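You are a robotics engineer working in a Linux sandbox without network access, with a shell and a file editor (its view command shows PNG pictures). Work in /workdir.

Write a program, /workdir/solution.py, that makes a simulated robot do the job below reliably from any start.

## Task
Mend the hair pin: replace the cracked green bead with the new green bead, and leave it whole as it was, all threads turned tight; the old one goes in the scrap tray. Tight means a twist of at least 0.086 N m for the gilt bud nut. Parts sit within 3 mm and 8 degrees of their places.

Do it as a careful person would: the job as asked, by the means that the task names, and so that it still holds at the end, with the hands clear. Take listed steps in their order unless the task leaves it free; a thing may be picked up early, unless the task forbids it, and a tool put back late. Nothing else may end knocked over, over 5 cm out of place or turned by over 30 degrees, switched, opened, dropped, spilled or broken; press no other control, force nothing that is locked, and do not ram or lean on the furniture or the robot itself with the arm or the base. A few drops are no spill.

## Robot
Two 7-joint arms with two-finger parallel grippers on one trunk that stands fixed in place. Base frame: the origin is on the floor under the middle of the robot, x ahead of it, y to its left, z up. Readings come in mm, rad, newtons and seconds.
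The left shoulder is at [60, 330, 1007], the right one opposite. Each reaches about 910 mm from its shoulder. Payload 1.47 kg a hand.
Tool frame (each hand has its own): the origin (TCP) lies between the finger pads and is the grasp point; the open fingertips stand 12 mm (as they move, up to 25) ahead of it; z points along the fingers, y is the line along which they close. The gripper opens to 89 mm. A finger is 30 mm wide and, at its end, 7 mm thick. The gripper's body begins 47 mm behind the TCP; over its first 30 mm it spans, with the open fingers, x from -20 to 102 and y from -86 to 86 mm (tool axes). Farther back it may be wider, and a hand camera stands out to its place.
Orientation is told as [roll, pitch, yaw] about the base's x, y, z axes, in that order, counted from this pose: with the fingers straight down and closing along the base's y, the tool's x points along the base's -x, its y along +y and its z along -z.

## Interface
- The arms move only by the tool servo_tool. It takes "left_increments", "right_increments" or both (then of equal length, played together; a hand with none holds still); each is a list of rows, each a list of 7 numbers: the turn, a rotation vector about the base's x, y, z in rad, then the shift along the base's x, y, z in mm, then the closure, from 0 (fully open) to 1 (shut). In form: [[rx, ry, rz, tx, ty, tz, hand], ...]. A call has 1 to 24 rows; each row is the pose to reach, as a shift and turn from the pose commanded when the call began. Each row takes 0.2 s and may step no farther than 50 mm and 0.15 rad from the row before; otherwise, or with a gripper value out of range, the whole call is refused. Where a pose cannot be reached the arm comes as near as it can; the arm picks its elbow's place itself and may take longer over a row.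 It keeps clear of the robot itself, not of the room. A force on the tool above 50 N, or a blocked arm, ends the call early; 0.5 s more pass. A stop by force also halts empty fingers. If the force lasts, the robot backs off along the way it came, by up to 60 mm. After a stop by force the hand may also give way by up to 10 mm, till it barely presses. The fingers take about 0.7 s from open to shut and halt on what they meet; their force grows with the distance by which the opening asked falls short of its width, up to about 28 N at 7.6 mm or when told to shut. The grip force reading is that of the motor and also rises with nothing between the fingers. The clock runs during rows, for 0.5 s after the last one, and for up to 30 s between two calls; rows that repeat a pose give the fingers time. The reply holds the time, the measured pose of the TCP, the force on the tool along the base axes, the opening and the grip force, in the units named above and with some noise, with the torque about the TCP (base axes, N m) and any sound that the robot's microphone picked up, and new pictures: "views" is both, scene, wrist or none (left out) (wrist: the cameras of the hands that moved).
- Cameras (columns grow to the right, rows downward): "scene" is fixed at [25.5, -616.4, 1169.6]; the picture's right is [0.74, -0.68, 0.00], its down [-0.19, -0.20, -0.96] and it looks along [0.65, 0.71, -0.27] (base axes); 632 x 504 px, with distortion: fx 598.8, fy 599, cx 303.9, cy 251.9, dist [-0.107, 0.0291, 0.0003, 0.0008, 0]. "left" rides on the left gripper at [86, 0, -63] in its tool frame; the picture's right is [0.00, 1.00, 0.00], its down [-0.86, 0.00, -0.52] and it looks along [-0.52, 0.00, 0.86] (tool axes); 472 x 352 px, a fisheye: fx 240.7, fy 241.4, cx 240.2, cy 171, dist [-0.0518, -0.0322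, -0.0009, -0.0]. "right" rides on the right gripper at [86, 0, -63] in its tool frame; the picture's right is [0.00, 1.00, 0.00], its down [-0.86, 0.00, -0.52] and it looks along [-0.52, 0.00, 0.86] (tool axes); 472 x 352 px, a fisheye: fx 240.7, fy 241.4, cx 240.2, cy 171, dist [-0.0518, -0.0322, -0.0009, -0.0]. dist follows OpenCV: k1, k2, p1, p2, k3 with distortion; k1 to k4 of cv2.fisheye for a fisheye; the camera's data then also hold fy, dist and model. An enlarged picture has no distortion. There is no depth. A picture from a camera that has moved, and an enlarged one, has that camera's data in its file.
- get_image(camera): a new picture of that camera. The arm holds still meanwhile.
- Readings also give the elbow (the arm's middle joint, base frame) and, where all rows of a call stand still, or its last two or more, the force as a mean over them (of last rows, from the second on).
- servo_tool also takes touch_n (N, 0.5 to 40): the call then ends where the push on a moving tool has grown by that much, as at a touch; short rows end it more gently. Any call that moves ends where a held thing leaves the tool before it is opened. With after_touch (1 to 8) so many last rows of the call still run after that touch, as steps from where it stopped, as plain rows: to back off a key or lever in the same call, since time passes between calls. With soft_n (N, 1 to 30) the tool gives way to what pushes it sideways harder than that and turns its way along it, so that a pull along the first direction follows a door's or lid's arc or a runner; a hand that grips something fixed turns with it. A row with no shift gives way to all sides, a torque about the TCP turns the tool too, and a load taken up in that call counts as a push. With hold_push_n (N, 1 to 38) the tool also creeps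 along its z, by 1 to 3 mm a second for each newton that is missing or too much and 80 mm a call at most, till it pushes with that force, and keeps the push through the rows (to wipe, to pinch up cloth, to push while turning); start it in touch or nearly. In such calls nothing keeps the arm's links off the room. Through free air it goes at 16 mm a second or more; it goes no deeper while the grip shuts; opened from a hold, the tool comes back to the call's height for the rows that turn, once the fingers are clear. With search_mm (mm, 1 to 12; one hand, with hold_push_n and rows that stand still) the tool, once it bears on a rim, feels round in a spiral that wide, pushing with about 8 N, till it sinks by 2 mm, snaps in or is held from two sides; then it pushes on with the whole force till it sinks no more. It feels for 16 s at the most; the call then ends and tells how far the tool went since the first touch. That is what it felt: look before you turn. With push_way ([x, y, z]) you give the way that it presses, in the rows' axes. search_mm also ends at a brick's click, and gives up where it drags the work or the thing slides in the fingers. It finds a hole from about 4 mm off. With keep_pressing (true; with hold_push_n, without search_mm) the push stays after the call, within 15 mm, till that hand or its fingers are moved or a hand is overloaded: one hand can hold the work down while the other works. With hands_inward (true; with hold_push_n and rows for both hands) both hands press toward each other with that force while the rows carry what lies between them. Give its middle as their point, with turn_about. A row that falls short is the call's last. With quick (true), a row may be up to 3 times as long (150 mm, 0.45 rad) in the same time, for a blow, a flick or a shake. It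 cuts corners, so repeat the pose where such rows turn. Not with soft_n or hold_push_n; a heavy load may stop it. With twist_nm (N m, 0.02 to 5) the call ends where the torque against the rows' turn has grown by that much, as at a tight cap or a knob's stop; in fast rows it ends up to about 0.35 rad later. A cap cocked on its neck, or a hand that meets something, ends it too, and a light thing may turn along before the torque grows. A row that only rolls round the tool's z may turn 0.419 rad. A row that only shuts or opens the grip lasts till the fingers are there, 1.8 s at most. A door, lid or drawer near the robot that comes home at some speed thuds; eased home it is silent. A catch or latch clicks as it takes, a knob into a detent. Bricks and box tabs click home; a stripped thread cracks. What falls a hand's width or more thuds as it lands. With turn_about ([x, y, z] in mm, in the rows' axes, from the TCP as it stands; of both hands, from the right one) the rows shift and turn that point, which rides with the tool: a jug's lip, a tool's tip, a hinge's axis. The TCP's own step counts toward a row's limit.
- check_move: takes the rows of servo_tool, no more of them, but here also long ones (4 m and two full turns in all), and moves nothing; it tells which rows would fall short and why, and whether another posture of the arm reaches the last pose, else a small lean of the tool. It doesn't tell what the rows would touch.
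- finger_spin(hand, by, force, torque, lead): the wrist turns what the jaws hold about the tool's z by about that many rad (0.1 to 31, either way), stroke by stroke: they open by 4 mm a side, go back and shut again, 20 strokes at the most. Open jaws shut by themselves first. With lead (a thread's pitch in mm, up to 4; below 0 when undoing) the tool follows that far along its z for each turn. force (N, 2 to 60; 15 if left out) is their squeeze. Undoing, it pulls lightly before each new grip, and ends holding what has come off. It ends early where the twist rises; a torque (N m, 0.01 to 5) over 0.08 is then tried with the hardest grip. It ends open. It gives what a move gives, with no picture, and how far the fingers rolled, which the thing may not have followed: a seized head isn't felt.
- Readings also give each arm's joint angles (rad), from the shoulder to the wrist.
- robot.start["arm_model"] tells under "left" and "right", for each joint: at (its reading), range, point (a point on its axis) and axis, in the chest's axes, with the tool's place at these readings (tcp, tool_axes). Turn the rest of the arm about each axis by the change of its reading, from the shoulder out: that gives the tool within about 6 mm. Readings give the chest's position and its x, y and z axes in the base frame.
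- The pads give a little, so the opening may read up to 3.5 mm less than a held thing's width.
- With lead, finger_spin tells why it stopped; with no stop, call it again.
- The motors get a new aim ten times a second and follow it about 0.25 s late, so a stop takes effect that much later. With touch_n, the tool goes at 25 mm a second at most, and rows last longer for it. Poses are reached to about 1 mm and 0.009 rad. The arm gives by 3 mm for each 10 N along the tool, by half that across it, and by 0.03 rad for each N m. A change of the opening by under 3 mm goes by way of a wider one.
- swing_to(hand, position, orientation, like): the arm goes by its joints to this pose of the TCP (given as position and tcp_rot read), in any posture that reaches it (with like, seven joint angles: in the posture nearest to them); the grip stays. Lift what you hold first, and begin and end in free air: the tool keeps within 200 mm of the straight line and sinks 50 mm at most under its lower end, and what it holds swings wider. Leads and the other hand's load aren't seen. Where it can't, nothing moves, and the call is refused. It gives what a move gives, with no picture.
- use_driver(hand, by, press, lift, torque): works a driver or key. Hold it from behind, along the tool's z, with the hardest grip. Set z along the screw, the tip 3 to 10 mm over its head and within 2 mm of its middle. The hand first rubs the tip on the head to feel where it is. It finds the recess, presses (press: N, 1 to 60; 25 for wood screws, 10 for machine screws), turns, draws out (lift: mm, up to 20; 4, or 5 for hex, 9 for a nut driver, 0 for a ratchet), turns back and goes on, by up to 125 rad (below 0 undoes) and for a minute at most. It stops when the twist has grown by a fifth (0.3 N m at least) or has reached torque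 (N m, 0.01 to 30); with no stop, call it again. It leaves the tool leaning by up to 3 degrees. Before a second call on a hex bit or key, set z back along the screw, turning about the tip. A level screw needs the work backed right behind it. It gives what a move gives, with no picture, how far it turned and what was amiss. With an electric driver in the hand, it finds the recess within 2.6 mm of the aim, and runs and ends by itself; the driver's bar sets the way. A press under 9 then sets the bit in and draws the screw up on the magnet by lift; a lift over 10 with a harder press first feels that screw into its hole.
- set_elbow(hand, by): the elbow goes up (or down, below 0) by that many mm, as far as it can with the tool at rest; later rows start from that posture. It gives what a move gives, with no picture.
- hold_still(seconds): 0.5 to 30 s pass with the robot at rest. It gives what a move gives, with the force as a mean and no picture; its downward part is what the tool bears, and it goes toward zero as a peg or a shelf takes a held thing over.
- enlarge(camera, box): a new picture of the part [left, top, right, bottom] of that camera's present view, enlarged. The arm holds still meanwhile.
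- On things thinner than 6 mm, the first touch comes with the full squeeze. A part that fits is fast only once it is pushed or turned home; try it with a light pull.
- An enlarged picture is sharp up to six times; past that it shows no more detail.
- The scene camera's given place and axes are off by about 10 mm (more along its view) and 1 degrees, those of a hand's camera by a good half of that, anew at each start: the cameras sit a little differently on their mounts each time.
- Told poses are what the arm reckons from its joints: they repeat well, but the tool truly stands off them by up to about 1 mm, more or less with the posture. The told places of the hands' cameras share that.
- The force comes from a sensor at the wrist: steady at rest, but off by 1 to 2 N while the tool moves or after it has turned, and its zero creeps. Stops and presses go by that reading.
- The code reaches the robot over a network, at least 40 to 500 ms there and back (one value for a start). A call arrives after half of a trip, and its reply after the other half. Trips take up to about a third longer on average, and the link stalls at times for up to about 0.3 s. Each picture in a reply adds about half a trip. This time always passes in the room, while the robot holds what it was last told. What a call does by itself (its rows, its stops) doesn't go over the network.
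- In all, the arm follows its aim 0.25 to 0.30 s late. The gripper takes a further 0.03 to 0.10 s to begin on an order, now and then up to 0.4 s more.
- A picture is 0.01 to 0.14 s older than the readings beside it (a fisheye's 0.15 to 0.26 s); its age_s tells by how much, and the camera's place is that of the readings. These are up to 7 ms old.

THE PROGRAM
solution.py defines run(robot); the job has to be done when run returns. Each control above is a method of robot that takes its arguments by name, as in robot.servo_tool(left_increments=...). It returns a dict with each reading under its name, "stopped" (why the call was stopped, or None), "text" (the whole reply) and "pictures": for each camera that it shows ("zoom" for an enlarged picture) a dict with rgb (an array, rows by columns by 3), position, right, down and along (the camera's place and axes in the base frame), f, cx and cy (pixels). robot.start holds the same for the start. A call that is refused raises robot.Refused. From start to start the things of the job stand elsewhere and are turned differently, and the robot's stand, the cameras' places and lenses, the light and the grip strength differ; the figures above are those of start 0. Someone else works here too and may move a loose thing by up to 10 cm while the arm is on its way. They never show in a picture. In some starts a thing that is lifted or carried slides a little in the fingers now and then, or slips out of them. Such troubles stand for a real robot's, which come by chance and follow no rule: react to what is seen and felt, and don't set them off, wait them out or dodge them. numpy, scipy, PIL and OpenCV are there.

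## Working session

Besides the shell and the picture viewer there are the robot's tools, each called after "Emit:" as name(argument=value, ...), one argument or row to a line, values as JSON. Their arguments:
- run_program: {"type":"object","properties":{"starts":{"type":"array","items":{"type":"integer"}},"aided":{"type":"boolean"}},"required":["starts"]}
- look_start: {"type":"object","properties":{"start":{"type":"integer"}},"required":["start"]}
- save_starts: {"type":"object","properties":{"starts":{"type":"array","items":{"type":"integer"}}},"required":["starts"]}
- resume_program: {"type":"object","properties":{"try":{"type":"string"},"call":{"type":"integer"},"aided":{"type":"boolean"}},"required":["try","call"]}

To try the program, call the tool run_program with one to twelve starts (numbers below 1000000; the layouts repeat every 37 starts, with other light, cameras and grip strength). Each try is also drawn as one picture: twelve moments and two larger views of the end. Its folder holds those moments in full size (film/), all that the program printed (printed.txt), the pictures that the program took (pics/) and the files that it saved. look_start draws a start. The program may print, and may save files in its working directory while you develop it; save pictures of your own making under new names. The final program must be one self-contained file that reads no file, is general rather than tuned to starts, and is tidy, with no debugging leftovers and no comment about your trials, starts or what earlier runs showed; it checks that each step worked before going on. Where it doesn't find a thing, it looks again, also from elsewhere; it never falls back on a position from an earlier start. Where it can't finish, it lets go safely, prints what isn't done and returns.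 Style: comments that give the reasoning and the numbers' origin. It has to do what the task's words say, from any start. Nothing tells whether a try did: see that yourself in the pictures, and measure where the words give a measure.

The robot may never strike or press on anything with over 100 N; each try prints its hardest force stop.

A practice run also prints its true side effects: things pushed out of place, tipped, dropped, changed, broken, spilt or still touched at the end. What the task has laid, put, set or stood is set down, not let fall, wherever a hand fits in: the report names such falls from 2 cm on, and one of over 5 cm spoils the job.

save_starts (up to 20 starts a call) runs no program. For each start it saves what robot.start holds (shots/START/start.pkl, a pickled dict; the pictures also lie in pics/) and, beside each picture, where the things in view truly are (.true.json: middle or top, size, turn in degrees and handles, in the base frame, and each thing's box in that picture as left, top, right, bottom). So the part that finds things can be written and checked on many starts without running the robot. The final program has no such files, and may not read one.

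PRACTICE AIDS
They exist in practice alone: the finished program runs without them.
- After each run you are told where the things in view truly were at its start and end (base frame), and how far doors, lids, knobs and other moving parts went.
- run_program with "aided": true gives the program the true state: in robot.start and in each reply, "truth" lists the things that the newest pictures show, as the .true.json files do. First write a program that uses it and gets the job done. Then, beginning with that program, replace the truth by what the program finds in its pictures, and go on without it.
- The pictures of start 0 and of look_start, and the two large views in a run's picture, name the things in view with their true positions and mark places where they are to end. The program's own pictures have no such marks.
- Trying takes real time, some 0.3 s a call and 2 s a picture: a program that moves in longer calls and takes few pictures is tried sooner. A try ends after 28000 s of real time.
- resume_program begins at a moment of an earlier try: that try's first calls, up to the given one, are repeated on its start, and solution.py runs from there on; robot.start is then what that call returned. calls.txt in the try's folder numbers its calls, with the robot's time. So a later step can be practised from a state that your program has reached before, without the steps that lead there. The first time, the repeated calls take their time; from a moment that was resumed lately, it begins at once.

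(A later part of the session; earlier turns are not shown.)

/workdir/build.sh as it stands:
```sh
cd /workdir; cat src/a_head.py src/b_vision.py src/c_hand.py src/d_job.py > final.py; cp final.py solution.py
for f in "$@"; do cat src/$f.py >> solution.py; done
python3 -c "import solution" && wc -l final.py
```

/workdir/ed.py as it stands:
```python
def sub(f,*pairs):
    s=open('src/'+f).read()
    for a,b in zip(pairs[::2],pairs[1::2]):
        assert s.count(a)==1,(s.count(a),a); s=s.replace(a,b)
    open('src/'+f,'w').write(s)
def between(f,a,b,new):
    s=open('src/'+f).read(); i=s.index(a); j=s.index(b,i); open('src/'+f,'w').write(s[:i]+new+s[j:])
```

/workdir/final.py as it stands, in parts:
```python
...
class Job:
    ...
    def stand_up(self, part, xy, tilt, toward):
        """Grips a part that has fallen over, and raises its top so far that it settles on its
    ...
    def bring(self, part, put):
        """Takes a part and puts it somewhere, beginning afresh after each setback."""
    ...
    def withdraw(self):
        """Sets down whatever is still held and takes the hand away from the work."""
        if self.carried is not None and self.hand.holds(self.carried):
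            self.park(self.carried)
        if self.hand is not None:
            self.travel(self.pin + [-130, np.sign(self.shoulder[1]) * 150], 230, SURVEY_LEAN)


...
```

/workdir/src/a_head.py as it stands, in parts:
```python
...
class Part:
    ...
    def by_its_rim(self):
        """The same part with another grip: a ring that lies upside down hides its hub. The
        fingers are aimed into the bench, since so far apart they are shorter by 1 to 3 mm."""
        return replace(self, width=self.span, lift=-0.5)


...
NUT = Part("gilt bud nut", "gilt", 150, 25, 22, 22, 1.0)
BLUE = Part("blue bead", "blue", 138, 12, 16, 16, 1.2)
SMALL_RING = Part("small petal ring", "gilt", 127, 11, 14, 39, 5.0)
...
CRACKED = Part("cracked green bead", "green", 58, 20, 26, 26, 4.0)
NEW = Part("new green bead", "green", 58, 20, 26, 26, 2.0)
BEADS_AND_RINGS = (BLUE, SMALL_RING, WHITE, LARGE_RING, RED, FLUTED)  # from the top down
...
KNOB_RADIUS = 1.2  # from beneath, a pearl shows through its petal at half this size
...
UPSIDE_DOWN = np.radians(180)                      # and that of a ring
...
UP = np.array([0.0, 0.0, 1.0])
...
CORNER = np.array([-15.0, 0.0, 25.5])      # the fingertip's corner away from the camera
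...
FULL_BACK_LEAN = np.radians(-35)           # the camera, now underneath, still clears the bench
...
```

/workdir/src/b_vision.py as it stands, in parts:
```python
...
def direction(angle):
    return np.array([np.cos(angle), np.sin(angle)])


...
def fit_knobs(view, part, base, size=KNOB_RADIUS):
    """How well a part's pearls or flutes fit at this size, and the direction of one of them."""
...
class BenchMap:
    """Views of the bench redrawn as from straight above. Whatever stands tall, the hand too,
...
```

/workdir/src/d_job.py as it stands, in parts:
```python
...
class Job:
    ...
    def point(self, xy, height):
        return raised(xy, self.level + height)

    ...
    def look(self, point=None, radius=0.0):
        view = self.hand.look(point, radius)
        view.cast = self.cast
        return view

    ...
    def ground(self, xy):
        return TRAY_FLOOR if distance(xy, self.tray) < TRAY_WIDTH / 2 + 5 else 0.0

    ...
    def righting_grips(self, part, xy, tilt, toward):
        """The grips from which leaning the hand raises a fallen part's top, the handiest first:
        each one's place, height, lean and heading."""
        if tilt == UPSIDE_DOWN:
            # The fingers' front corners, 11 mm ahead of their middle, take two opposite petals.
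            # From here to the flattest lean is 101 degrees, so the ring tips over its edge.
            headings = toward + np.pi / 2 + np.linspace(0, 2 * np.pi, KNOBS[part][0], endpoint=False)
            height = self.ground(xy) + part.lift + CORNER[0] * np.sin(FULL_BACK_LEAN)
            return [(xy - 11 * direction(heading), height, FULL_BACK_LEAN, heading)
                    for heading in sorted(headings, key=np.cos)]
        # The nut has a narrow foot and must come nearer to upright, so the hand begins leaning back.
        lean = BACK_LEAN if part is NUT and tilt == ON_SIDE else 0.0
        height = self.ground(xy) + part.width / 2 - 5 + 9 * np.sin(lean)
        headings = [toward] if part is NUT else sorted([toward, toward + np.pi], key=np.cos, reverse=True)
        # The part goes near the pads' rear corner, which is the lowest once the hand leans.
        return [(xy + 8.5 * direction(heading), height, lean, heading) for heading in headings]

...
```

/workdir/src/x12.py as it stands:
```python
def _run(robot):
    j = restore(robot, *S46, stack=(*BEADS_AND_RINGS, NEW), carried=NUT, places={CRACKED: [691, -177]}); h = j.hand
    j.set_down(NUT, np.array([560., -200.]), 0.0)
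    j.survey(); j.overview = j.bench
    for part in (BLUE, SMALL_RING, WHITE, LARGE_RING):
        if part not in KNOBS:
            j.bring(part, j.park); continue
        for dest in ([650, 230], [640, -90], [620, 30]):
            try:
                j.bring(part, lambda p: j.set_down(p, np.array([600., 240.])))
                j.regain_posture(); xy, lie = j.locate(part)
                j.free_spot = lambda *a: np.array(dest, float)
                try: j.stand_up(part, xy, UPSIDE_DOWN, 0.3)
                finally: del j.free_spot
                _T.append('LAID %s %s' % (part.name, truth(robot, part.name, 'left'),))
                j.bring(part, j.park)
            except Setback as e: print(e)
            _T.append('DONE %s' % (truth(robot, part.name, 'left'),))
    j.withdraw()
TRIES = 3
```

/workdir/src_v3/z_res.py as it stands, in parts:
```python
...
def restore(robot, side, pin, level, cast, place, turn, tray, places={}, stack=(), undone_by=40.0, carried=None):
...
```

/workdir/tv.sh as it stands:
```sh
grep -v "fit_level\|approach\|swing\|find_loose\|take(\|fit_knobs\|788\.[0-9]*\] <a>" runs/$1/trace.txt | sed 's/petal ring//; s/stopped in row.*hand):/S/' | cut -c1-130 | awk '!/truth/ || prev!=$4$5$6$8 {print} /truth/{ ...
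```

Emit:
resume_program(
  try="009_start46",
  call=217,
  aided=true,
)

```text
start 46: the program crashed; ended at 579 s after 2 calls; force stops 0; side effects: pin bud is still touched; picture: runs/050_start46/film.png
truly, at the start (base frame, mm): gilt foot cup middle [675.0, 20.0, 773.0], turned -90.0 degrees; new green bead middle [673.0, 319.0, 730.0], turned -165.0 degrees; fluted gilt bead middle [675.0, 20.0, 803.0], turned -90.0 degrees; red bead middle [675.0, 20.0, 816.0], turned -90.0 degrees; large petal ring middle [675.0, 20.0, 829.0], turned -90.0 degrees; white bead middle [675.0, 20.0, 841.0], turned -90.0 degrees; small petal ring middle [675.0, 20.0, 852.0], turned -90.0 degrees; blue bead middle [675.0, 20.0, 864.0], turned -90.0 degrees; gilt bud nut middle [675.0, 20.0, 882.0], turned -90.0 degrees; cracked green bead middle [675.0, 20.0, 788.0], turned -90.0 degrees; pin scrap top [690.0, -180.0, 724.0], turned -90.0 degrees
truly, at the end (base frame, mm): gilt foot cup middle [675.0, 20.0, 773.0], turned -89.0 degrees; new green bead middle [675.0, 20.0, 788.0], turned 159.0 degrees; fluted gilt bead middle [675.0, 20.0, 803.0], turned -86.0 degrees; red bead middle [675.0, 20.0, 816.0], turned -89.0 degrees; large petal ring middle [675.0, 20.0, 829.0], turned -90.0 degrees; white bead middle [675.0, 20.0, 841.0], turned -89.0 degrees; small petal ring middle [675.0, 20.0, 852.0], turned -89.0 degrees; blue bead middle [675.0, 20.0, 864.0], turned -90.0 degrees; gilt bud nut middle [591.0, -136.0, 902.0], turned -98.0 degrees; cracked green bead middle [691.0, -177.0, 734.0], turned -98.0 degrees; pin scrap top [690.0, -180.0, 724.0], turned -90.0 degrees; scrap tray middle [690.0, -180.0, 730.0], turned -90.0 degrees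; hair pin leaflet middle [847.0, 25.0, 853.0], turned -91.0 degrees; steel wire spool middle [815.0, -275.0, 738.0], turned -90.0 degrees; brass wire spool middle [895.0, -265.0, 738.0], turned -90.0 degrees; vice screw bar middle [350.0, -625.0, 866.0], turned to 0.0 degrees (shut 0.0, open 200.0)
truly, parts that move: vice screw bar turns from 0 (shut) to 200 (open) degrees: 0 at the start, 0 to 0 on the way, 0 at the end
Traceback (most recent call last):
  File "solution.py", line 1335, in run
    try: _run(_R[0])
         ~~~~^^^^^^^
  File "solution.py", line 1361, in _run
    j.set_down(NUT, np.array([560., -200.]), 0.0)
    ~~~~~~~~~~^^^^^^^^^^^^^^^^^^^^^^^^^^^^^^^^^^^
  File "solution.py", line 1114, in set_down
    self.travel(xy, HOVER, lean, heading)
    ~~~~~~~~~~~^^^^^^^^^^^^^^^^^^^^^^^^^^
  File "solution.py", line 716, in travel
    self.hand.move(*self.route(xy, height or self.clear_height(), lean, heading),
    ~~~~~~~~~~~~~~^^^^^^^^^^^^^^^^^^^^^^^^^^^^^^^^^^^^^^^^^^^^^^^^^^^^^^^^^^^^^^^
  File "solution.py", line 542, in move
    raise Setback(stopped)
<run_path>.Setback: the arm fell short of its aim
```

```bash
cd /workdir && sed -i 's/\[560., -200.\]/[560., -130.]/' src/x12.py && sh build.sh z_dev z_res x12
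```

```text
1281 final.py
```

Emit:
resume_program(
  try="009_start46",
  call=217,
  aided=true,
)

```text
start 46: the program ran to its end; ended at 1384 s after 382 calls; force stops 0; side effects: none; picture: runs/051_start46/film.png
truly, at the start (base frame, mm): gilt foot cup middle [675.0, 20.0, 773.0], turned -90.0 degrees; new green bead middle [673.0, 319.0, 730.0], turned -165.0 degrees; fluted gilt bead middle [675.0, 20.0, 803.0], turned -90.0 degrees; red bead middle [675.0, 20.0, 816.0], turned -90.0 degrees; large petal ring middle [675.0, 20.0, 829.0], turned -90.0 degrees; white bead middle [675.0, 20.0, 841.0], turned -90.0 degrees; small petal ring middle [675.0, 20.0, 852.0], turned -90.0 degrees; blue bead middle [675.0, 20.0, 864.0], turned -90.0 degrees; gilt bud nut middle [675.0, 20.0, 882.0], turned -90.0 degrees; cracked green bead middle [675.0, 20.0, 788.0], turned -90.0 degrees; pin scrap top [690.0, -180.0, 724.0], turned -90.0 degrees
truly, at the end (base frame, mm): gilt foot cup middle [675.0, 20.0, 773.0], turned -89.0 degrees; new green bead middle [675.0, 20.0, 788.0], turned 159.0 degrees; fluted gilt bead middle [675.0, 20.0, 803.0], turned -86.0 degrees; red bead middle [675.0, 20.0, 816.0], turned -89.0 degrees; large petal ring middle [654.0, -111.0, 727.0], turned -173.0 degrees; white bead middle [645.0, 196.0, 726.0], turned -75.0 degrees; small petal ring middle [663.0, -87.0, 726.0], turned 44.0 degrees; blue bead middle [677.0, 149.0, 726.0], turned -80.0 degrees; gilt bud nut middle [560.0, -130.0, 732.0], turned -100.0 degrees; cracked green bead middle [691.0, -178.0, 734.0], turned -98.0 degrees; pin scrap top [690.0, -180.0, 724.0], turned -90.0 degrees; hair pin leaflet middle [847.0, 25.0, 853.0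], turned -91.0 degrees; iron wire spool middle [815.0, 310.0, 738.0], turned -90.0 degrees; steel casting flask middle [705.0, 485.0, 795.0], turned -90.0 degrees; copper wire spool middle [810.0, 395.0, 738.0], turned -90.0 degrees; vice screw bar middle [350.0, -625.0, 866.0], turned to 0.0 degrees (shut 0.0, open 200.0)
truly, parts that move: vice screw bar turns from 0 (shut) to 200 (open) degrees: 0 at the start, 0 to 0 on the way, 0 at the end
Trying again, as the large petal ring is not to be found.
Trying again, as the large petal ring is not to be found.
Trying again, as the large petal ring is not to be found.
3 tries with the large petal ring failed
Trying again, as the large petal ring is not to be found.
Trying again, as the large petal ring is not to be found.
Trying again, as the large petal ring is not to be found.
3 tries with the large petal ring failed
```

```bash
cd /workdir && sh tv.sh 051_start46 | awk '/LAID/{p=1} p{print} /DONE/{p=0}' | grep -v "free_spot\|bring" | head -120
```

```text
LAID small  ([675.0, 230.0, 725.0], 0, 104.0)
68 714s locate(small ) -> ([675.07, 230.49] None) 
70 truth small  [675.0, 230.0, 726.0] tilt 0 yaw 104.0
70 718s lower(([665.43, 228.3, 753.06] <a>)) -> 0.04 ([665.3, 228.5, 753.1] F [-0.2, 0.0, 0.3] 24.00 )
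71 truth small  [675.0, 231.0, 726.0] tilt 0 yaw 105.0
71 720s set_fingers(0) -> None ([665.2, 228.5, 753.1] F [-0.2, 0.0, 0.2] 13.90 )
72 truth small  [666.0, 21.0, 891.0] tilt 0 yaw 88.0
73 truth small  [661.0, -91.0, 761.0] tilt 0 yaw 79.0
74 truth small  [661.0, -91.0, 726.0] tilt 0 yaw 79.0
74 733s lower(([651.0, -89.04, 750.06] <a>)) -> 2.94 ([651.6, -88.7, 753.0] F [-0.1, 0.1, 1.1] 13.90 S the force on the tool chang
75 truth small  [661.0, -91.0, 725.0] tilt 0 yaw 79.0
75 735s set_fingers(22) -> None ([651.5, -88.7, 752.9] F [-0.1, 0.1, 0.6] 22.10 )
DONE ([661.0, -91.0, 725.0], 0, 79.0)
LAID small  ([686.0, -107.0, 725.0], 0, -124.0)
123 839s locate(small ) -> ([686.2, -106.57] None) 
125 843s lower(([676.56, -104.37, 753.06] <a>)) -> -0.16 ([677.1, -104.8, 752.9] F [0.0, -0.3, 0.3] 24.00 )
126 truth small  [686.0, -106.0, 726.0] tilt 1 yaw -124.0
126 844s set_fingers(0) -> None ([677.1, -104.8, 752.9] F [0.2, -0.2, 0.5] 13.90 )
127 truth small  [627.0, -116.0, 760.0] tilt 1 yaw -128.0
128 truth small  [628.0, -116.0, 760.0] tilt 1 yaw -128.0
129 truth small  [628.0, -115.0, 726.0] tilt 1 yaw -128.0
129 856s lower(([618.99, -112.74, 750.06] <a>)) -> 2.94 ([618.9, -113.0, 753.0] F [0.2, 0.0, 0.8] 13.90 S the force on the tool ch
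130 truth small  [628.0, -115.0, 725.0] tilt 0 yaw -128.0
130 857s set_fingers(22) -> None ([618.9, -112.9, 752.9] F [0.3, 0.5, 0.2] 21.60 )
DONE ([628.0, -115.0, 725.0], 0, -128.0)
LAID small  ([632.0, 28.0, 727.0], 16, 63.0)
166 938s locate(small ) -> ([630.93, 29.32] None) 
169 950s lower(([613.82, 31.05, 749.25] <a>)) -> 0.05 ([613.8, 31.0, 749.3] F [0.6, 0.3, 1.3] 23.50 )
170 truth small  [632.0, 29.0, 727.0] tilt 16 yaw 62.0
170 952s set_fingers(0) -> None ([613.7, 31.1, 749.2] F [0.8, 0.2, 0.1] 13.90 )
171 truth small  [630.0, 197.0, 864.0] tilt 16 yaw 77.0
172 truth small  [629.0, 197.0, 762.0] tilt 16 yaw 77.0
173 truth small  [630.0, 197.0, 727.0] tilt 15 yaw 77.0
173 964s lower(([611.6, 194.11, 746.26] <a>)) -> 3.14 ([611.6, 194.2, 749.4] F [0.1, 0.1, 0.9] 13.90 S the force on the tool chang
174 truth small  [632.0, 197.0, 725.0] tilt 0 yaw 76.0
174 964s set_fingers(22) -> None ([611.6, 194.2, 749.3] F [0.3, 0.4, 0.4] 21.60 )
179 976s locate(small ) -> ([632.26, 197.45] None) 
181 982s lower(([622.49, 195.91, 753.06] <a>)) -> 0.04 ([622.2, 196.2, 753.1] F [0.2, -0.2, -0.2] 23.50 )
182 truth small  [632.0, 198.0, 726.0] tilt 1 yaw 76.0
182 982s set_fingers(0) -> None ([622.2, 196.1, 753.3] F [0.1, 0.0, 0.0] 13.90 )
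183 truth small  [653.0, -11.0, 892.0] tilt 2 yaw 60.0
184 truth small  [660.0, -91.0, 760.0] tilt 2 yaw 54.0
185 truth small  [660.0, -92.0, 726.0] tilt 2 yaw 53.0
185 996s lower(([650.9, -89.04, 750.07] <a>)) -> 3.63 ([651.2, -89.7, 753.7] F [0.3, -0.1, 0.0] 13.90 S the force on the tool chan
186 truth small  [660.0, -92.0, 725.0] tilt 0 yaw 53.0
186 997s set_fingers(22) -> None ([651.1, -89.7, 753.6] F [0.0, 0.3, -0.6] 21.60 )
DONE ([660.0, -92.0, 725.0], 0, 53.0)
LAID large  ([707.0, 229.0, 725.0], 0, 94.0)
245 1124s locate(large ) -> ([707.22, 229.24] None) 
247 1129s lower(([697.58, 226.99, 753.06] <a>)) -> 0.14 ([697.6, 227.4, 753.2] F [-0.6, 0.0, 0.2] 23.50 )
248 truth large  [707.0, 230.0, 726.0] tilt 0 yaw 94.0
248 1130s set_fingers(0) -> None ([697.7, 227.1, 753.3] F [-0.4, -0.1, 0.5] 13.70 )
249 truth large  [658.0, 29.0, 891.0] tilt 0 yaw 77.0
250 truth large  [612.0, -155.0, 758.0] tilt 2 yaw 59.0
251 truth large  [612.0, -155.0, 726.0] tilt 2 yaw 59.0
251 1144s lower(([603.22, -152.09, 750.07] <a>)) -> 4.73 ([603.5, -151.9, 754.8] F [0.6, -0.4, 0.9] 13.70 S the force on the tool 
252 truth large  [612.0, -155.0, 725.0] tilt 0 yaw 59.0
252 1145s set_fingers(22) -> None ([603.4, -151.9, 754.8] F [-0.2, 0.2, 0.1] 22.10 )
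DONE ([612.0, -155.0, 725.0], 0, 59.0)
LAID large  ([654.0, -111.0, 727.0], 18, -173.0)
299 1243s locate(large ) RAISED the large petal ring is not to be found
315 1271s locate(large ) RAISED the large petal ring is not to be found
331 1299s locate(large ) RAISED the large petal ring is not to be found
DONE ([654.0, -111.0, 727.0], 18, -173.0)
```

```bash
cd /workdir && sh tv.sh 051_start46 | grep -B11 "LAID" | grep -v "roll_to\|stand_up" | cut -c1-120 | sed -n '1,9p;28,52p'; grep "fit_level" runs/051_start46/trace.txt | awk '$1>=278 && $1<=299' | cut -c1-140
```

```text
44 truth small  [601.0, 240.0, 726.0] tilt 0 yaw -72.0
44 664s set_fingers(0) -> None ([597.6, 239.2, 754.9] F [-0.2, -0.2, 0.2] 13.90 )
45 truth small  [600.0, 240.0, 882.0] tilt 0 yaw -72.0
46 truth small  [621.0, 236.0, 895.0] tilt 62 yaw 63.0
47 truth small  [661.0, 233.0, 786.0] tilt 101 yaw 102.0
48 truth small  [662.0, 232.0, 748.0] tilt 101 yaw 102.0
48 678s lower(([633.22, 226.39, 746.26] <a>)) -> 0.04 ([633.4, 226.1, 746.3] F [-0.1, -0.1, 0.2] 13.90 )
49 truth small  [675.0, 230.0, 725.0] tilt 0 yaw 104.0
49 680s set_fingers(22) -> None ([633.4, 226.1, 746.3] F [-0.1, 0.0, 0.3] 22.10 )
157 truth small  [631.0, 29.0, 748.0] tilt 101 yaw 88.0
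157 923s lower(([602.94, 31.86, 746.25] <a>)) -> 0.05 ([603.1, 31.9, 746.3] F [0.2, -0.3, -0.4] 13.90 )
158 truth small  [632.0, 28.0, 727.0] tilt 16 yaw 63.0
158 924s set_fingers(22) -> None ([603.1, 31.8, 746.3] F [0.2, -0.4, 0.0] 21.60 )
LAID small  ([632.0, 28.0, 727.0], 16, 63.0)
--
221 1072s set_fingers(0) -> None ([597.2, 240.8, 754.8] F [-0.1, 0.4, 0.2] 13.90 )
222 truth large  [600.0, 241.0, 884.0] tilt 0 yaw -73.0
223 truth large  [621.0, 233.0, 897.0] tilt 67 yaw 69.0
224 truth large  [661.0, 233.0, 785.0] tilt 97 yaw 100.0
225 truth large  [662.0, 233.0, 747.0] tilt 97 yaw 100.0
225 1087s lower(([633.12, 226.37, 746.26] <a>)) -> -0.06 ([633.3, 226.4, 746.2] F [-0.3, -0.4, -0.5] 13.90 )
226 truth large  [665.0, 229.0, 747.0] tilt 92 yaw 101.0
226 1088s set_fingers(22) -> None ([633.3, 226.4, 746.2] F [-0.1, -0.4, -0.3] 21.60 )
227 truth large  [707.0, 229.0, 725.0] tilt 0 yaw 94.0
LAID large  ([707.0, 229.0, 725.0], 0, 94.0)
--
275 1196s set_fingers(0) -> None ([596.4, 240.1, 755.0] F [-0.2, 0.0, -0.2] 13.90 )
276 truth large  [599.0, 240.0, 883.0] tilt 0 yaw 90.0
277 truth large  [621.0, 235.0, 898.0] tilt 69 yaw -109.0
278 truth large  [652.0, -93.0, 888.0] tilt 101 yaw -104.0
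279 truth large  [652.0, -93.0, 786.0] tilt 101 yaw -104.0
280 truth large  [652.0, -93.0, 757.0] tilt 101 yaw -104.0
280 1214s lower(([623.37, -85.85, 746.26] <a>)) -> 8.94 ([623.8, -85.9, 755.2] F [0.2, 0.1, 1.2] 13.90 S the force on th
281 truth large  [654.0, -111.0, 727.0] tilt 18 yaw -173.0
287 1227s fit_level(<a> [640.43, -90.08, 720.18] 15) -> ([654.27, -78.75, 720.18] 0.17) 
```

```bash
cd /workdir && python3 - <<'E'
from ed import *
sub('x12.py','j.stand_up(part, xy, UPSIDE_DOWN, 0.3)','j.stand_up(replace(part, width=part.span, lift=4.5), xy, UPSIDE_DOWN, 0.3)',
'''        for dest in ([650, 230], [640, -90], [620, 30]):''','''        for dest in (([650, 230], [620, -60], [600, 60]) if part is SMALL_RING else ([650, 230], [590, -40], [640, 300])):''')
E
sh build.sh z_dev z_res x12
```

```text
1281 final.py
```

Emit:
resume_program(
  try="009_start46",
  call=217,
  aided=true,
)

```text
start 46: the program ran to its end; ended at 1398 s after 369 calls; force stops 0; side effects: none; picture: runs/052_start46/film.png
truly, at the start (base frame, mm): gilt foot cup middle [675.0, 20.0, 773.0], turned -90.0 degrees; new green bead middle [673.0, 319.0, 730.0], turned -165.0 degrees; fluted gilt bead middle [675.0, 20.0, 803.0], turned -90.0 degrees; red bead middle [675.0, 20.0, 816.0], turned -90.0 degrees; large petal ring middle [675.0, 20.0, 829.0], turned -90.0 degrees; white bead middle [675.0, 20.0, 841.0], turned -90.0 degrees; small petal ring middle [675.0, 20.0, 852.0], turned -90.0 degrees; blue bead middle [675.0, 20.0, 864.0], turned -90.0 degrees; gilt bud nut middle [675.0, 20.0, 882.0], turned -90.0 degrees; cracked green bead middle [675.0, 20.0, 788.0], turned -90.0 degrees; pin scrap top [690.0, -180.0, 724.0], turned -90.0 degrees
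truly, at the end (base frame, mm): gilt foot cup middle [675.0, 20.0, 773.0], turned -89.0 degrees; new green bead middle [675.0, 20.0, 788.0], turned 159.0 degrees; fluted gilt bead middle [675.0, 20.0, 803.0], turned -86.0 degrees; red bead middle [675.0, 20.0, 816.0], turned -90.0 degrees; large petal ring middle [588.0, 44.0, 725.0], turned 29.0 degrees; white bead middle [645.0, 182.0, 726.0], turned -73.0 degrees; small petal ring middle [664.0, -94.0, 725.0], turned 115.0 degrees; blue bead middle [678.0, 141.0, 726.0], turned -81.0 degrees; gilt bud nut middle [560.0, -130.0, 732.0], turned -100.0 degrees; cracked green bead middle [691.0, -177.0, 734.0], turned -98.0 degrees; pin scrap top [690.0, -180.0, 724.0], turned -90.0 degrees; hair pin leaflet middle [847.0, 25.0, 853.0], turned -91.0 degrees; iron wire spool middle [815.0, 310.0, 738.0], turned -90.0 degrees; steel casting flask middle [705.0, 485.0, 795.0], turned -90.0 degrees; copper wire spool middle [810.0, 395.0, 738.0], turned -90.0 degrees; vice screw bar middle [350.0, -625.0, 866.0], turned to 0.0 degrees (shut 0.0, open 200.0)
truly, parts that move: vice screw bar turns from 0 (shut) to 200 (open) degrees: 0 at the start, 0 to 0 on the way, 0 at the end
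Trying again, as stopped in row 18 (left hand): the held thing left the tool; the commanded pose is now the measured one.
Trying again, as stopped in row 9 (left hand): the held thing left the tool; the commanded pose is now the measured one.
Trying again, as the arm fell short of its aim.
Trying again, as the arm fell short of its aim.
3 tries with the large petal ring failed
```

```bash
cd /workdir && sh tv.sh 052_start46 | awk '/LAID/{p=1} p{print} /DONE/{p=0}' | grep  "LAID\|DONE\|locate\|stand_up\|set_fingers(0\|RAISED\|tilt 9\|tilt 10\|!!" | cut -c1-110 | head -80
```

```text
LAID small  ([698.0, 251.0, 725.0], 0, 113.0)
68 714s locate(small ) -> ([698.45, 251.26] None) 
71 720s set_fingers(0) -> None ([688.9, 249.2, 752.9] F [0.2, -0.2, 0.3] 13.70 )
DONE ([661.0, -91.0, 725.0], 0, 86.0)
LAID small  ([666.0, -66.0, 725.0], 0, -79.0)
132 857s locate(small ) -> ([665.48, -65.7] None) 
135 863s set_fingers(0) -> None ([655.6, -65.3, 753.4] F [0.3, -0.2, 0.1] 13.70 )
DONE ([630.0, -115.0, 725.0], 0, -94.0)
LAID small  ([636.0, 65.0, 725.0], 0, 110.0)
183 972s locate(small ) -> ([635.72, 65.19] None) 
186 978s set_fingers(0) -> None ([626.7, 69.3, 752.9] F [0.1, 0.0, -0.2] 13.90 )
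DONE ([661.0, -91.0, 725.0], 0, 120.0)
LAID large  ([707.0, 233.0, 725.0], 0, 106.0)
249 1116s locate(large ) -> ([707.01, 232.67] None) 
252 1121s set_fingers(0) -> None ([697.5, 230.1, 753.1] F [-0.1, 0.3, 0.4] 13.90 )
DONE ([613.0, -155.0, 725.0], 0, 73.0)
LAID large  ([633.0, -62.0, 725.0], 0, -108.0)
308 1254s locate(large ) -> ([633.32, -61.82] None) 
311 1260s set_fingers(0) -> None ([623.6, -59.9, 752.9] F [0.0, -0.3, -0.1] 13.90 )
DONE ([613.0, -156.0, 725.0], 0, -115.0)
```

```bash
cd /workdir && sh tv.sh 052_start46 | grep -B12 "LAID" | grep -v "roll_to\|stand_up" | cut -c1-120 | sed -n '1,11p;36,46p'; sh tv.sh 052_start46 | awk '$1>=318 && $1<400'| grep -v "LAID\|DONE" | cut -c1-130 | head -60
```

```text
43 662s lower(([597.52, 239.26, 754.17] <a>)) -> 0.33 ([597.6, 239.3, 754.5] F [-0.3, 0.1, 0.1] 48.70 )
44 664s set_fingers(0) -> None ([597.6, 239.3, 754.7] F [0.2, 0.3, 1.0] 13.90 )
45 truth small  [601.0, 241.0, 882.0] tilt 1 yaw -66.0
46 truth small  [621.0, 235.0, 896.0] tilt 63 yaw 67.0
47 truth small  [662.0, 233.0, 786.0] tilt 101 yaw 102.0
48 truth small  [662.0, 233.0, 747.0] tilt 101 yaw 102.0
48 678s lower(([633.24, 226.33, 745.76] <a>)) -> -0.06 ([634.0, 226.2, 745.7] F [-0.1, 0.0, 0.3] 13.90 )
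49 truth small  [698.0, 251.0, 725.0] tilt 0 yaw 113.0
49 680s set_fingers(47) -> None ([634.0, 226.2, 745.8] F [0.0, 0.0, 0.3] 46.80 )
LAID small  ([698.0, 251.0, 725.0], 0, 113.0)
--
224 1065s lower(([597.09, 240.77, 754.17] <a>)) -> 0.13 ([597.0, 240.3, 754.3] F [0.1, -0.2, -0.1] 64.80 )
225 truth large  [599.0, 240.0, 726.0] tilt 0 yaw -74.0
225 1066s set_fingers(0) -> None ([596.9, 240.2, 754.5] F [0.4, 0.1, 0.7] 13.90 )
226 truth large  [599.0, 241.0, 883.0] tilt 0 yaw -74.0
227 truth large  [622.0, 234.0, 899.0] tilt 67 yaw 72.0
228 truth large  [661.0, 233.0, 787.0] tilt 101 yaw 99.0
229 truth large  [661.0, 233.0, 749.0] tilt 101 yaw 100.0
229 1082s lower(([633.18, 226.31, 745.75] <a>)) -> -0.35 ([633.3, 226.9, 745.4] F [-0.1, -0.3, -0.5] 13.90 )
230 truth large  [707.0, 233.0, 725.0] tilt 0 yaw 106.0
230 1083s set_fingers(63) -> None ([633.2, 226.9, 745.4] F [-0.2, -0.3, 0.1] 61.90 )
LAID large  ([707.0, 233.0, 725.0], 0, 106.0)
320 1275s locate(large ) -> ([612.6, -155.27] None) 
322 1280s lower(([603.26, -152.01, 753.06] <a>)) -> 0.14 ([603.2, -152.2, 753.2] F [-0.3, -0.1, -0.1] 24.00 )
323 truth large  [613.0, -156.0, 726.0] tilt 0 yaw -115.0
323 1281s set_fingers(0) -> None ([603.1, -152.2, 753.2] F [0.0, -0.2, -0.1] 13.90 )
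324 truth large  [607.0, 51.0, 891.0] tilt 0 yaw -98.0
325 !! heard: thud
325 !! S the held thing left the tool; the commanded pose is now the measured one
325 truth large  [570.0, 47.0, 725.0] tilt 180 yaw 33.0
326 1290s set_fingers(22) -> None ([592.6, 155.2, 920.2] F [-0.2, 0.2, 0.0] 22.10 )
340 1318s locate(large ) -> ([569.77, 47.38] (3.14 0.58)) 
342 1326s roll_to(-1.78) -> None (-0.40 1.33 1.74 1.49 -1.33 1.75 -1.74)
345 1338s lower(([566.26, 46.44, 749.17] <a>)) -> -0.47 ([566.6, 46.3, 748.7] F [-0.1, 0.1, -0.5] 64.80 )
346 truth large  [577.0, 46.0, 726.0] tilt 173 yaw 28.0
346 1340s set_fingers(0) -> None ([565.4, 43.0, 756.7] F [-3.3, -0.2, 11.9] 0.00 )
347 1342s set_fingers(63) -> None ([565.4, 42.8, 756.6] F [0.2, 0.0, -0.3] 61.90 )
348 1344s stand_up(large  [569.77, 47.38] 3.14 0.58) RAISED the arm fell short of its aim
350 1350s roll_to(1.10) -> None (-0.50 1.37 1.75 2.01 -1.92 1.78 1.06)
357 1364s locate(large ) -> ([579.09, 47.07] (3.14 0.47)) 
360 1374s roll_to(-2.07) -> None (-0.39 1.11 1.50 1.46 -1.10 1.55 -1.93)
363 1386s lower(([575.51, 46.5, 749.17] <a>)) -> 0.53 ([575.5, 46.5, 749.7] F [0.2, 0.1, 0.1] 64.10 )
364 truth large  [586.0, 46.0, 725.0] tilt 179 yaw 30.0
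364 1388s set_fingers(0) -> None ([575.4, 43.9, 757.4] F [-3.5, 2.3, 14.0] 0.00 )
365 truth large  [588.0, 44.0, 725.0] tilt 180 yaw 29.0
365 1390s set_fingers(63) -> None ([575.2, 44.0, 757.5] F [-0.2, 0.1, -0.1] 62.40 )
366 1392s stand_up(large  [579.09, 47.07] 3.14 0.47) RAISED the arm fell short of its aim
366 1392s bring(large  .) RAISED 3 tries with the large petal ring failed
```

```bash
cd /workdir && python3 - <<'E'
from ed import *
sub('a_head.py','''The
        fingers are aimed into the bench, since so far apart they are shorter by 1 to 3 mm."""
        return replace(self, width=self.span, lift=-0.5)''','''The
        lift is below zero, since the fingers draw back by 1 mm for each 8 that they open past 28."""
        return replace(self, width=self.span, lift=(28 - self.span) / 8)''')
sub('d_job.py','''            # The fingers' front corners, 11 mm ahead of their middle, take two opposite petals.
            # From here to the flattest lean is 101 degrees, so the ring tips over its edge.''','''            # The fingers' front corners take two opposite petals. From here to the flattest
            # lean is 101 degrees, so the ring is let go on its edge and tips the right way.''',
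'''            height = self.ground(xy) + part.lift + CORNER[0] * np.sin(FULL_BACK_LEAN)
            return [(xy - 11 * direction(heading), height, FULL_BACK_LEAN, heading)
''','''            ahead, rise = CORNER[0] * direction(FULL_BACK_LEAN)  # from those corners to the middle
            height = self.ground(xy) + part.lift + rise
            return [(xy + ahead * direction(heading), height, FULL_BACK_LEAN, heading)
''')
sub('x12.py','''try: j.stand_up(replace(part, width=part.span, lift=4.5), xy, UPSIDE_DOWN, 0.3)''','''try: b = j.point(xy, 0); j.stand_up(part.by_its_rim(), xy, UPSIDE_DOWN, fit_knobs(j.look(b + 8 * UP, 32), part, b)[1])''','TRIES = 3','TRIES = 4')
E
sh build.sh z_dev z_res x12
```

```text
1282 final.py
```

Emit:
resume_program(
  try="009_start46",
  call=217,
  aided=true,
)

```text
start 46: the program ran to its end; ended at 1638 s after 457 calls; force stops 0; side effects: none; picture: runs/053_start46/film.png
truly, at the start (base frame, mm): gilt foot cup middle [675.0, 20.0, 773.0], turned -90.0 degrees; new green bead middle [673.0, 319.0, 730.0], turned -165.0 degrees; fluted gilt bead middle [675.0, 20.0, 803.0], turned -90.0 degrees; red bead middle [675.0, 20.0, 816.0], turned -90.0 degrees; large petal ring middle [675.0, 20.0, 829.0], turned -90.0 degrees; white bead middle [675.0, 20.0, 841.0], turned -90.0 degrees; small petal ring middle [675.0, 20.0, 852.0], turned -90.0 degrees; blue bead middle [675.0, 20.0, 864.0], turned -90.0 degrees; gilt bud nut middle [675.0, 20.0, 882.0], turned -90.0 degrees; cracked green bead middle [675.0, 20.0, 788.0], turned -90.0 degrees; pin scrap top [690.0, -180.0, 724.0], turned -90.0 degrees
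truly, at the end (base frame, mm): gilt foot cup middle [675.0, 20.0, 773.0], turned -89.0 degrees; new green bead middle [675.0, 20.0, 788.0], turned 159.0 degrees; fluted gilt bead middle [675.0, 20.0, 803.0], turned -86.0 degrees; red bead middle [675.0, 20.0, 816.0], turned -89.0 degrees; white bead middle [613.0, -155.0, 726.0], turned -105.0 degrees; small petal ring middle [675.0, -91.0, 725.0], turned 151.0 degrees; blue bead middle [678.0, 141.0, 726.0], turned -83.0 degrees; gilt bud nut middle [560.0, -130.0, 732.0], turned -100.0 degrees; cracked green bead middle [691.0, -177.0, 734.0], turned -98.0 degrees; pin scrap top [690.0, -180.0, 724.0], turned -90.0 degrees; hair pin leaflet middle [847.0, 25.0, 853.0], turned -91.0 degrees; iron wire spool middle [815.0, 310.0, 738.0], turned -90.0 degrees; steel casting flask middle [705.0, 485.0, 795.0], turned -90.0 degrees; copper wire spool middle [810.0, 395.0, 738.0], turned -90.0 degrees; vice screw bar middle [350.0, -625.0, 866.0], turned to 0.0 degrees (shut 0.0, open 200.0)
truly, parts that move: vice screw bar turns from 0 (shut) to 200 (open) degrees: 0 at the start, 0 to 0 on the way, 0 at the end
stopped in row 14 (left hand): the held thing left the tool; the commanded pose is now the measured one
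Trying again, as the small petal ring is not in the fingers.
stopped in row 21 (left hand): the held thing left the tool; the commanded pose is now the measured one
Trying again, as the large petal ring is not in the fingers.
Trying again, as stopped in row 3 (left hand): the held thing left the tool; the commanded pose is now the measured one.
```

```bash
cd /workdir && sh tv.sh 053_start46 | grep  "LAID\|DONE\|locate\|stand_up\|set_fingers(0\|RAISED\|tilt 9\|tilt 1[0-9][0-9]\|!!" | grep -v "13.[79]0 )" | cut -c1-110 | head -90
```

```text
17 603s set_fingers(0) -> None ([664.5, 21.3, 887.6] F [-0.4, -2.0, 0.2] 16.10 )
37 641s locate(small ) -> ([601.26, 240.32] None) 
45 665s set_fingers(0) -> None ([599.2, 239.3, 748.8] F [0.3, -0.3, 2.7] 39.10 )
48 truth small  [655.0, 231.0, 785.0] tilt 101 yaw 102.0
49 truth small  [656.0, 231.0, 746.0] tilt 101 yaw 102.0
51 683s stand_up(small  [601.26, 240.32] 3.14 0.31) -> True 
LAID small  None
69 715s locate(small ) -> ([635.71, 223.84] (3.14 0.26)) 
76 truth small  [636.0, 224.0, 726.0] tilt 180 yaw 105.0
76 738s set_fingers(0) -> None ([634.0, 222.9, 748.9] F [0.4, -1.0, 2.0] 38.90 )
77 truth small  [636.0, 224.0, 888.0] tilt 180 yaw 105.0
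78 truth small  [652.0, 220.0, 899.0] tilt 117 yaw -119.0
82 755s stand_up(small  [635.71, 223.84] 3.14 0.26) -> True 
89 768s locate(small ) -> ([619.71, 285.89] None) 
DONE ([661.0, -91.0, 725.0], 0, -119.0)
101 793s locate(small ) -> ([660.64, -91.3] None) 
112 817s locate(small ) -> ([600.73, 240.19] None) 
120 842s set_fingers(0) -> None ([599.0, 240.3, 749.1] F [-0.4, -0.3, 0.1] 39.10 )
123 truth small  [624.0, -61.0, 860.0] tilt 101 yaw 71.0
124 truth small  [624.0, -61.0, 787.0] tilt 101 yaw 71.0
125 truth small  [624.0, -61.0, 747.0] tilt 101 yaw 71.0
126 truth small  [594.0, -47.0, 725.0] tilt 180 yaw 75.0
127 863s stand_up(small  [600.73, 240.19] 3.14 0.73) -> True 
LAID small  ([594.0, -47.0, 725.0], 180, 75.0)
142 892s locate(small ) -> ([593.67, -46.32] (3.14 0.52)) 
149 truth small  [594.0, -46.0, 726.0] tilt 180 yaw 76.0
149 916s set_fingers(0) -> None ([591.5, -45.7, 748.6] F [0.2, 0.2, 0.0] 38.90 )
150 truth small  [594.0, -46.0, 889.0] tilt 180 yaw 76.0
151 truth small  [609.0, -55.0, 901.0] tilt 112 yaw -125.0
156 937s stand_up(small  [593.67, -46.32] 3.14 0.52) -> True 
173 970s locate(small ) -> ([608.92, 214.21] None) 
DONE ([661.0, -91.0, 725.0], 0, -131.0)
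185 994s locate(small ) -> ([660.58, -91.24] None) 
196 1017s locate(small ) -> ([599.96, 239.54] None) 
203 1039s set_fingers(0) -> None ([599.4, 242.5, 748.6] F [0.0, -0.2, 0.0] 38.90 )
205 !! heard: thud
205 !! S the held thing left the tool; the commanded pose is now the measured one
205 1044s roll_to(1.05) RAISED S the held thing left the tool; the commanded pose is now the measured one
205 1044s stand_up(small  [599.96, 239.54] 3.14 0.52) RAISED S the held thing left the tool; the commanded pos
DONE ([660.0, 250.0, 725.0], 0, -141.0)
214 1059s set_fingers(0) -> None ([664.7, 21.3, 864.6] F [-0.1, -1.1, 0.1] 16.80 )
234 1102s locate(large ) -> ([600.61, 240.38] None) 
242 1126s set_fingers(0) -> None ([598.5, 239.3, 747.0] F [0.1, 0.0, 2.8] 54.50 )
245 truth large  [653.0, 231.0, 787.0] tilt 101 yaw 98.0
246 truth large  [653.0, 230.0, 749.0] tilt 101 yaw 98.0
247 truth large  [623.0, 225.0, 726.0] tilt 178 yaw 95.0
248 1142s stand_up(large  [600.61, 240.38] 3.14 0.00) -> True 
LAID large  ([623.0, 225.0, 726.0], 178, 95.0)
263 1173s locate(large ) -> ([623.41, 225.94] (3.14 0.40)) 
270 1197s set_fingers(0) -> None ([621.2, 225.4, 746.8] F [-0.1, 0.3, 2.4] 54.50 )
271 truth large  [623.0, 225.0, 892.0] tilt 174 yaw 91.0
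272 truth large  [639.0, 224.0, 903.0] tilt 113 yaw -106.0
276 1215s stand_up(large  [623.41, 225.94] 3.14 0.40) -> True 
293 1248s locate(large ) -> ([595.15, 314.98] None) 
DONE ([677.0, -92.0, 725.0], 0, -135.0)
305 1273s locate(large ) -> ([676.08, -91.51] None) 
316 1297s locate(large ) -> ([601.28, 240.2] None) 
324 1321s set_fingers(0) -> None ([599.1, 239.2, 746.9] F [0.1, -0.2, 1.9] 54.50 )
327 !! heard: thud
327 !! S the held thing left the tool; the commanded pose is now the measured one
327 truth large  [544.0, 23.0, 725.0] tilt 180 yaw -162.0
327 1333s stand_up(large  [601.28, 240.2] 3.14 0.59) RAISED S the held thing left the tool; the commanded pose
DONE ([544.0, 23.0, 725.0], 180, -162.0)
344 1363s locate(large ) -> ([543.65, 23.27] (3.14 0.31)) 
351 truth large  [544.0, 23.0, 726.0] tilt 180 yaw -162.0
351 1387s set_fingers(0) -> None ([541.5, 22.6, 746.9] F [0.3, -0.6, 0.2] 54.50 )
352 truth large  [544.0, 23.0, 891.0] tilt 179 yaw -162.0
353 truth large  [559.0, 19.0, 902.0] tilt 112 yaw -10.0
358 1407s stand_up(large  [543.65, 23.27] 3.14 0.31) -> True 
375 1440s locate(large ) -> ([587.5, 302.07] None) 
386 1461s locate(large ) -> ([600.35, 240.19] None) 
394 1486s set_fingers(0) -> None ([598.5, 241.3, 746.8] F [-0.6, 0.3, 2.6] 54.50 )
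398 truth large  [641.0, 300.0, 787.0] tilt 101 yaw 129.0
399 truth large  [642.0, 300.0, 746.0] tilt 101 yaw 129.0
400 truth large  [614.0, 290.0, 725.0] tilt 180 yaw 177.0
401 1505s stand_up(large  [600.35, 240.19] 3.14 0.47) -> True 
LAID large  ([614.0, 290.0, 725.0], 180, 177.0)
416 1535s locate(large ) -> ([614.3, 290.19] (3.14 0.58)) 
423 truth large  [615.0, 290.0, 726.0] tilt 179 yaw 177.0
423 1560s set_fingers(0) -> None ([612.1, 290.9, 746.8] F [-0.1, 0.1, 2.8] 54.50 )
424 truth large  [614.0, 290.0, 891.0] tilt 179 yaw 177.0
425 !! heard: thud
425 !! S the held thing left the tool; the commanded pose is now the measured one
425 1563s roll_to(1.04) RAISED S the held thing left the tool; the commanded pose is now the measured one
425 1563s stand_up(large  [614.3, 290.19] 3.14 0.58) RAISED S the held thing left the tool; the commanded pose
447 1613s locate(large ) -> ([661.88, 246.51] None) 
DONE ([820.0, 220.0, 728.0], 0, 71.0)
```

```bash
cd /workdir && sh tv.sh 053_start46 | awk '$1>=424 && $1<500'| grep -v "LAID\|DONE" | cut -c1-130 | head -40;  sh tv.sh 053_start46 | awk '($1>=200 && $1<208) || ($1>=324 && $1<329)|| ($1>=78 && $1<=81) || ($1>=273 && $1<=276)'| grep -v "LAID\|DONE" | cut -c1-130
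```

```text
424 truth large  [614.0, 290.0, 891.0] tilt 179 yaw 177.0
425 !! heard: thud
425 !! S the held thing left the tool; the commanded pose is now the measured one
425 truth large  [815.0, 223.0, 730.0] tilt 11 yaw 151.0
425 1563s roll_to(1.04) RAISED S the held thing left the tool; the commanded pose is now the measured one
425 1563s stand_up(large  [614.3, 290.19] 3.14 0.58) RAISED S the held thing left the tool; the commanded pose is now the measured
426 truth large  [820.0, 220.0, 728.0] tilt 0 yaw 71.0
426 1564s set_fingers(22) -> None ([611.8, 291.2, 912.0] F [-0.1, 0.3, 0.3] 22.10 )
429 1572s roll_to(1.10) -> None (-1.34 1.73 1.82 2.25 -1.85 1.33 1.06)
447 1613s locate(large ) -> ([661.88, 246.51] None) 
449 1617s lower(([657.56, 237.61, 753.06] <a>)) -> -0.36 ([657.8, 238.0, 752.7] F [0.2, 0.0, -0.3] 24.00 )
450 1618s set_fingers(0) -> None ([657.8, 238.1, 753.1] F [0.1, 0.5, 0.3] 13.90 )
450 1618s free_spot(large  0.87) -> [676.59, -91.26] 
453 1632s lower(([666.96, -89.18, 750.07] <a>)) -> 2.93 ([666.8, -89.4, 753.0] F [0.5, -0.8, 0.5] 13.90 S the force on the tool ch
454 1633s set_fingers(22) -> None ([666.8, -89.3, 752.9] F [0.3, -0.5, 0.2] 21.60 )
455 1634s bring(large  .) -> None (-0.21 1.52 1.36 1.61 -2.42 1.13 1.48)
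78 truth small  [652.0, 220.0, 899.0] tilt 117 yaw -119.0
78 744s roll_to(0.62) -> None (-0.78 0.38 1.07 2.11 -1.26 0.60 0.58)
78 744s free_spot(small  -0.21) -> [628.59, 292.74] 
79 truth small  [634.0, 294.0, 785.0] tilt 79 yaw -72.0
80 truth small  [634.0, 294.0, 746.0] tilt 79 yaw -72.0
80 753s lower(([612.29, 287.28, 739.89] <a>)) -> 4.01 ([612.7, 287.1, 743.9] F [0.0, 0.2, 0.3] 38.90 S the force on the tool chang
81 truth small  [620.0, 285.0, 725.0] tilt 0 yaw -89.0
81 754s set_fingers(47) -> None ([611.8, 287.8, 744.0] F [-0.1, 0.3, -0.2] 46.10 )
202 1038s lower(([599.38, 241.88, 748.3] <a>)) -> -0.60 ([599.1, 242.6, 747.7] F [0.0, -0.2, -0.3] 48.70 )
203 truth small  [601.0, 240.0, 726.0] tilt 0 yaw -105.0
203 1039s set_fingers(0) -> None ([599.4, 242.5, 748.6] F [0.0, -0.2, 0.0] 38.90 )
204 truth small  [600.0, 240.0, 889.0] tilt 0 yaw -105.0
205 !! heard: thud
205 !! S the held thing left the tool; the commanded pose is now the measured one
205 truth small  [660.0, 250.0, 725.0] tilt 0 yaw -141.0
205 1044s roll_to(1.05) RAISED S the held thing left the tool; the commanded pose is now the measured one
205 1044s stand_up(small  [599.96, 239.54] 3.14 0.52) RAISED S the held thing left the tool; the commanded pose is now the measure
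206 1044s free_spot(small  0.87) -> [676.59, 212.74] 
207 truth white bead [675.0, 20.0, 841.0] tilt 0 yaw -89.0
273 truth large  [615.0, 318.0, 787.0] tilt 80 yaw -75.0
274 truth large  [616.0, 318.0, 746.0] tilt 80 yaw -75.0
274 1212s lower(([596.44, 310.81, 737.88] <a>)) -> 6.12 ([597.0, 310.8, 744.0] F [0.1, 0.0, 0.7] 54.00 S the force on the tool cha
275 truth large  [595.0, 314.0, 725.0] tilt 0 yaw -104.0
275 1214s set_fingers(63) -> None ([596.9, 310.8, 744.0] F [0.3, 0.3, -0.2] 62.40 )
276 1215s stand_up(large  [623.41, 225.94] 3.14 0.40) -> True 
324 1321s set_fingers(0) -> None ([599.1, 239.2, 746.9] F [0.1, -0.2, 1.9] 54.50 )
325 truth large  [601.0, 240.0, 891.0] tilt 0 yaw -110.0
326 truth large  [618.0, 241.0, 901.0] tilt 68 yaw 66.0
326 1328s roll_to(1.03) -> None (-1.02 1.65 1.88 2.27 -2.06 1.78 0.93)
327 !! heard: thud
327 !! S the held thing left the tool; the commanded pose is now the measured one
327 truth large  [544.0, 23.0, 725.0] tilt 180 yaw -162.0
327 1333s stand_up(large  [601.28, 240.2] 3.14 0.59) RAISED S the held thing left the tool; the commanded pose is now the measured
328 1333s free_spot(large  0.87) -> [612.59, -267.26] 
```

```bash
cd /workdir && grep "^447 .*fit_knobs" runs/053_start46/trace.txt | cut -c1-100; grep "^166 .*fit_knobs" runs/051_start46/trace.txt | cut -c1-100; for r in 051 052 053; do grep "fit_knobs" runs/${r}_start46/trace.txt | grep "72[0-9]\.[0-9]*\]" | awk '{k=$1" "substr($3,11); s[k]=s[k]" "substr($(NF-1),2); if(!(k in o)){o[k]=++n; K[n]=k}} END{for(i=1;i<=n;i++) if (length(s[K[i]])>10) printf "%s:%s | ", K[i], s[K[i]]; print ""}'; done
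```

```text
447 1613s fit_knobs(large petal ring [661.88, 246.51, 721.68] 0.60) -> (0.06 0.09) 
447 1613s fit_knobs(large petal ring [661.88, 246.51, 724.18] 0.60) -> (0.07 0.09) 
447 1613s fit_knobs(large petal ring [661.88, 246.51, 720.18]) -> (0.07 0.61) 
166 938s fit_knobs(small petal ring [630.93, 29.32, 721.68] 0.60) -> (0.40 0.30) 
166 938s fit_knobs(small petal ring [630.93, 29.32, 724.18] 0.60) -> (0.36 0.30) 
166 938s fit_knobs(small petal ring [630.93, 29.32, 720.18]) -> (0.65 0.30) 
37 small: 0.47 0.47 0.71 | 65 small: 0.39 0.37 0.61 | 68 small: 0.48 0.45 0.69 | 80 small: 0.47 0.50 0.72 | 91 small: 0.47 0.44 0.70 | 120 small: 0.28 0.34 0.57 | 123 small: 0.45 0.43 0.72 | 135 small: 0.42 0.46 0.70 | 146 small: 0.47 0.45 0.70 | 164 small: 0.47 0.42 0.70 | 166 small: 0.40 0.36 0.65 | 179 small: 0.46 0.45 0.70 | 214 large: 0.36 0.32 0.55 | 242 large: 0.33 0.28 0.54 | 245 large: 0.28 0.25 0.45 | 257 large: 0.27 0.24 0.44 | 268 large: 0.26 0.25 0.46 | 
37 small: 0.50 0.45 0.71 | 65 small: 0.34 0.31 0.55 | 68 small: 0.45 0.44 0.68 | 80 small: 0.48 0.49 0.72 | 89 small: 0.41 0.43 0.63 | 99 small: 0.48 0.44 0.70 | 128 small: 0.42 0.42 0.65 | 132 small: 0.49 0.46 0.73 | 144 small: 0.44 0.43 0.71 | 155 small: 0.46 0.43 0.71 | 183 small: 0.47 0.39 0.66 | 218 large: 0.38 0.33 0.55 | 246 large: 0.35 0.31 0.52 | 249 large: 0.39 0.36 0.55 | 261 large: 0.37 0.34 0.57 | 276 large: 0.38 0.33 0.56 | 305 large: 0.35 0.32 0.52 | 308 large: 0.36 0.29 0.52 | 320 large: 0.36 0.27 0.52 | 340 large: 0.49 0.54 0.23 | 357 large: 0.41 0.46 0.19 | 
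37 small: 0.47 0.45 0.69 | 66 small: 0.26 0.59 0.18 | 69 small: 0.25 0.65 0.20 | 86 small: 0.31 0.24 0.59 | 89 small: 0.42 0.41 0.70 | 101 small: 0.47 0.47 0.72 | 112 small: 0.46 0.41 0.69 | 142 small: 0.36 0.68 0.21 | 170 small: 0.40 0.37 0.63 | 173 small: 0.47 0.44 0.70 | 185 small: 0.48 0.45 0.73 | 196 small: 0.48 0.43 0.71 | 234 large: 0.35 0.29 0.53 | 263 large: 0.43 0.52 0.20 | 290 large: 0.35 0.28 0.51 | 293 large: 0.39 0.31 0.56 | 305 large: 0.34 0.28 0.57 | 316 large: 0.37 0.30 0.56 | 344 large: 0.51 0.49 0.20 | 372 large: 0.31 0.28 0.51 | 375 large: 0.39 0.32 0.57 | 386 large: 0.38 0.31 0.56 | 416 large: 0.48 0.55 0.22 | 443 large: 0.05 0.06 0.07 | 447 large: 0.06 0.07 0.07 | 
```

```bash
cd /workdir && python3 - <<'E'
from ed import *
between('b_vision.py',"    # A ring's hub looks alike",'def find_stack','''    # The hub looks alike on both rings and from both sides, so the pearls have to tell. Upside
    # down they look small and lie higher; those of the other ring score under 0.1.
    upper_side, _ = fit_knobs(view, part, base)
    underside, petal = max(fit_knobs(view, part, base + rise * UP, KNOB_RADIUS / 2) for rise in (1.5, 4.0))
    if max(upper_side, underside) < 0.15:
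        return None
    return base[:2], (UPSIDE_DOWN, petal) if underside > upper_side + 0.1 else None


''')
E
P=$(grep calibrate_on runs/047_start121/trace.txt | sed 's/.*True //'); echo $P; cat > src/x11.py <<E
def _run(robot):
    j = restore(robot, 'right', [675.12, -79.9], 719.9, [-0.04, -0.03, 0.3], $P, [0.12, -0.15, -0.24], [578, -35], stack=(NUT, *BEADS_AND_RINGS, CRACKED), places={NEW: [620, 71]})
    j.bench = BenchMap([j.look()], j.pin, j.level)
    j.bench.leaflet = lambda: np.zeros((0, 3))
    j.bring(NUT, j.park); j.bring(BLUE, j.park); j.withdraw()
E
sh build.sh z_dev z_res x11
```

```text
[88.47, 4.97, -62.9]
1286 final.py
```

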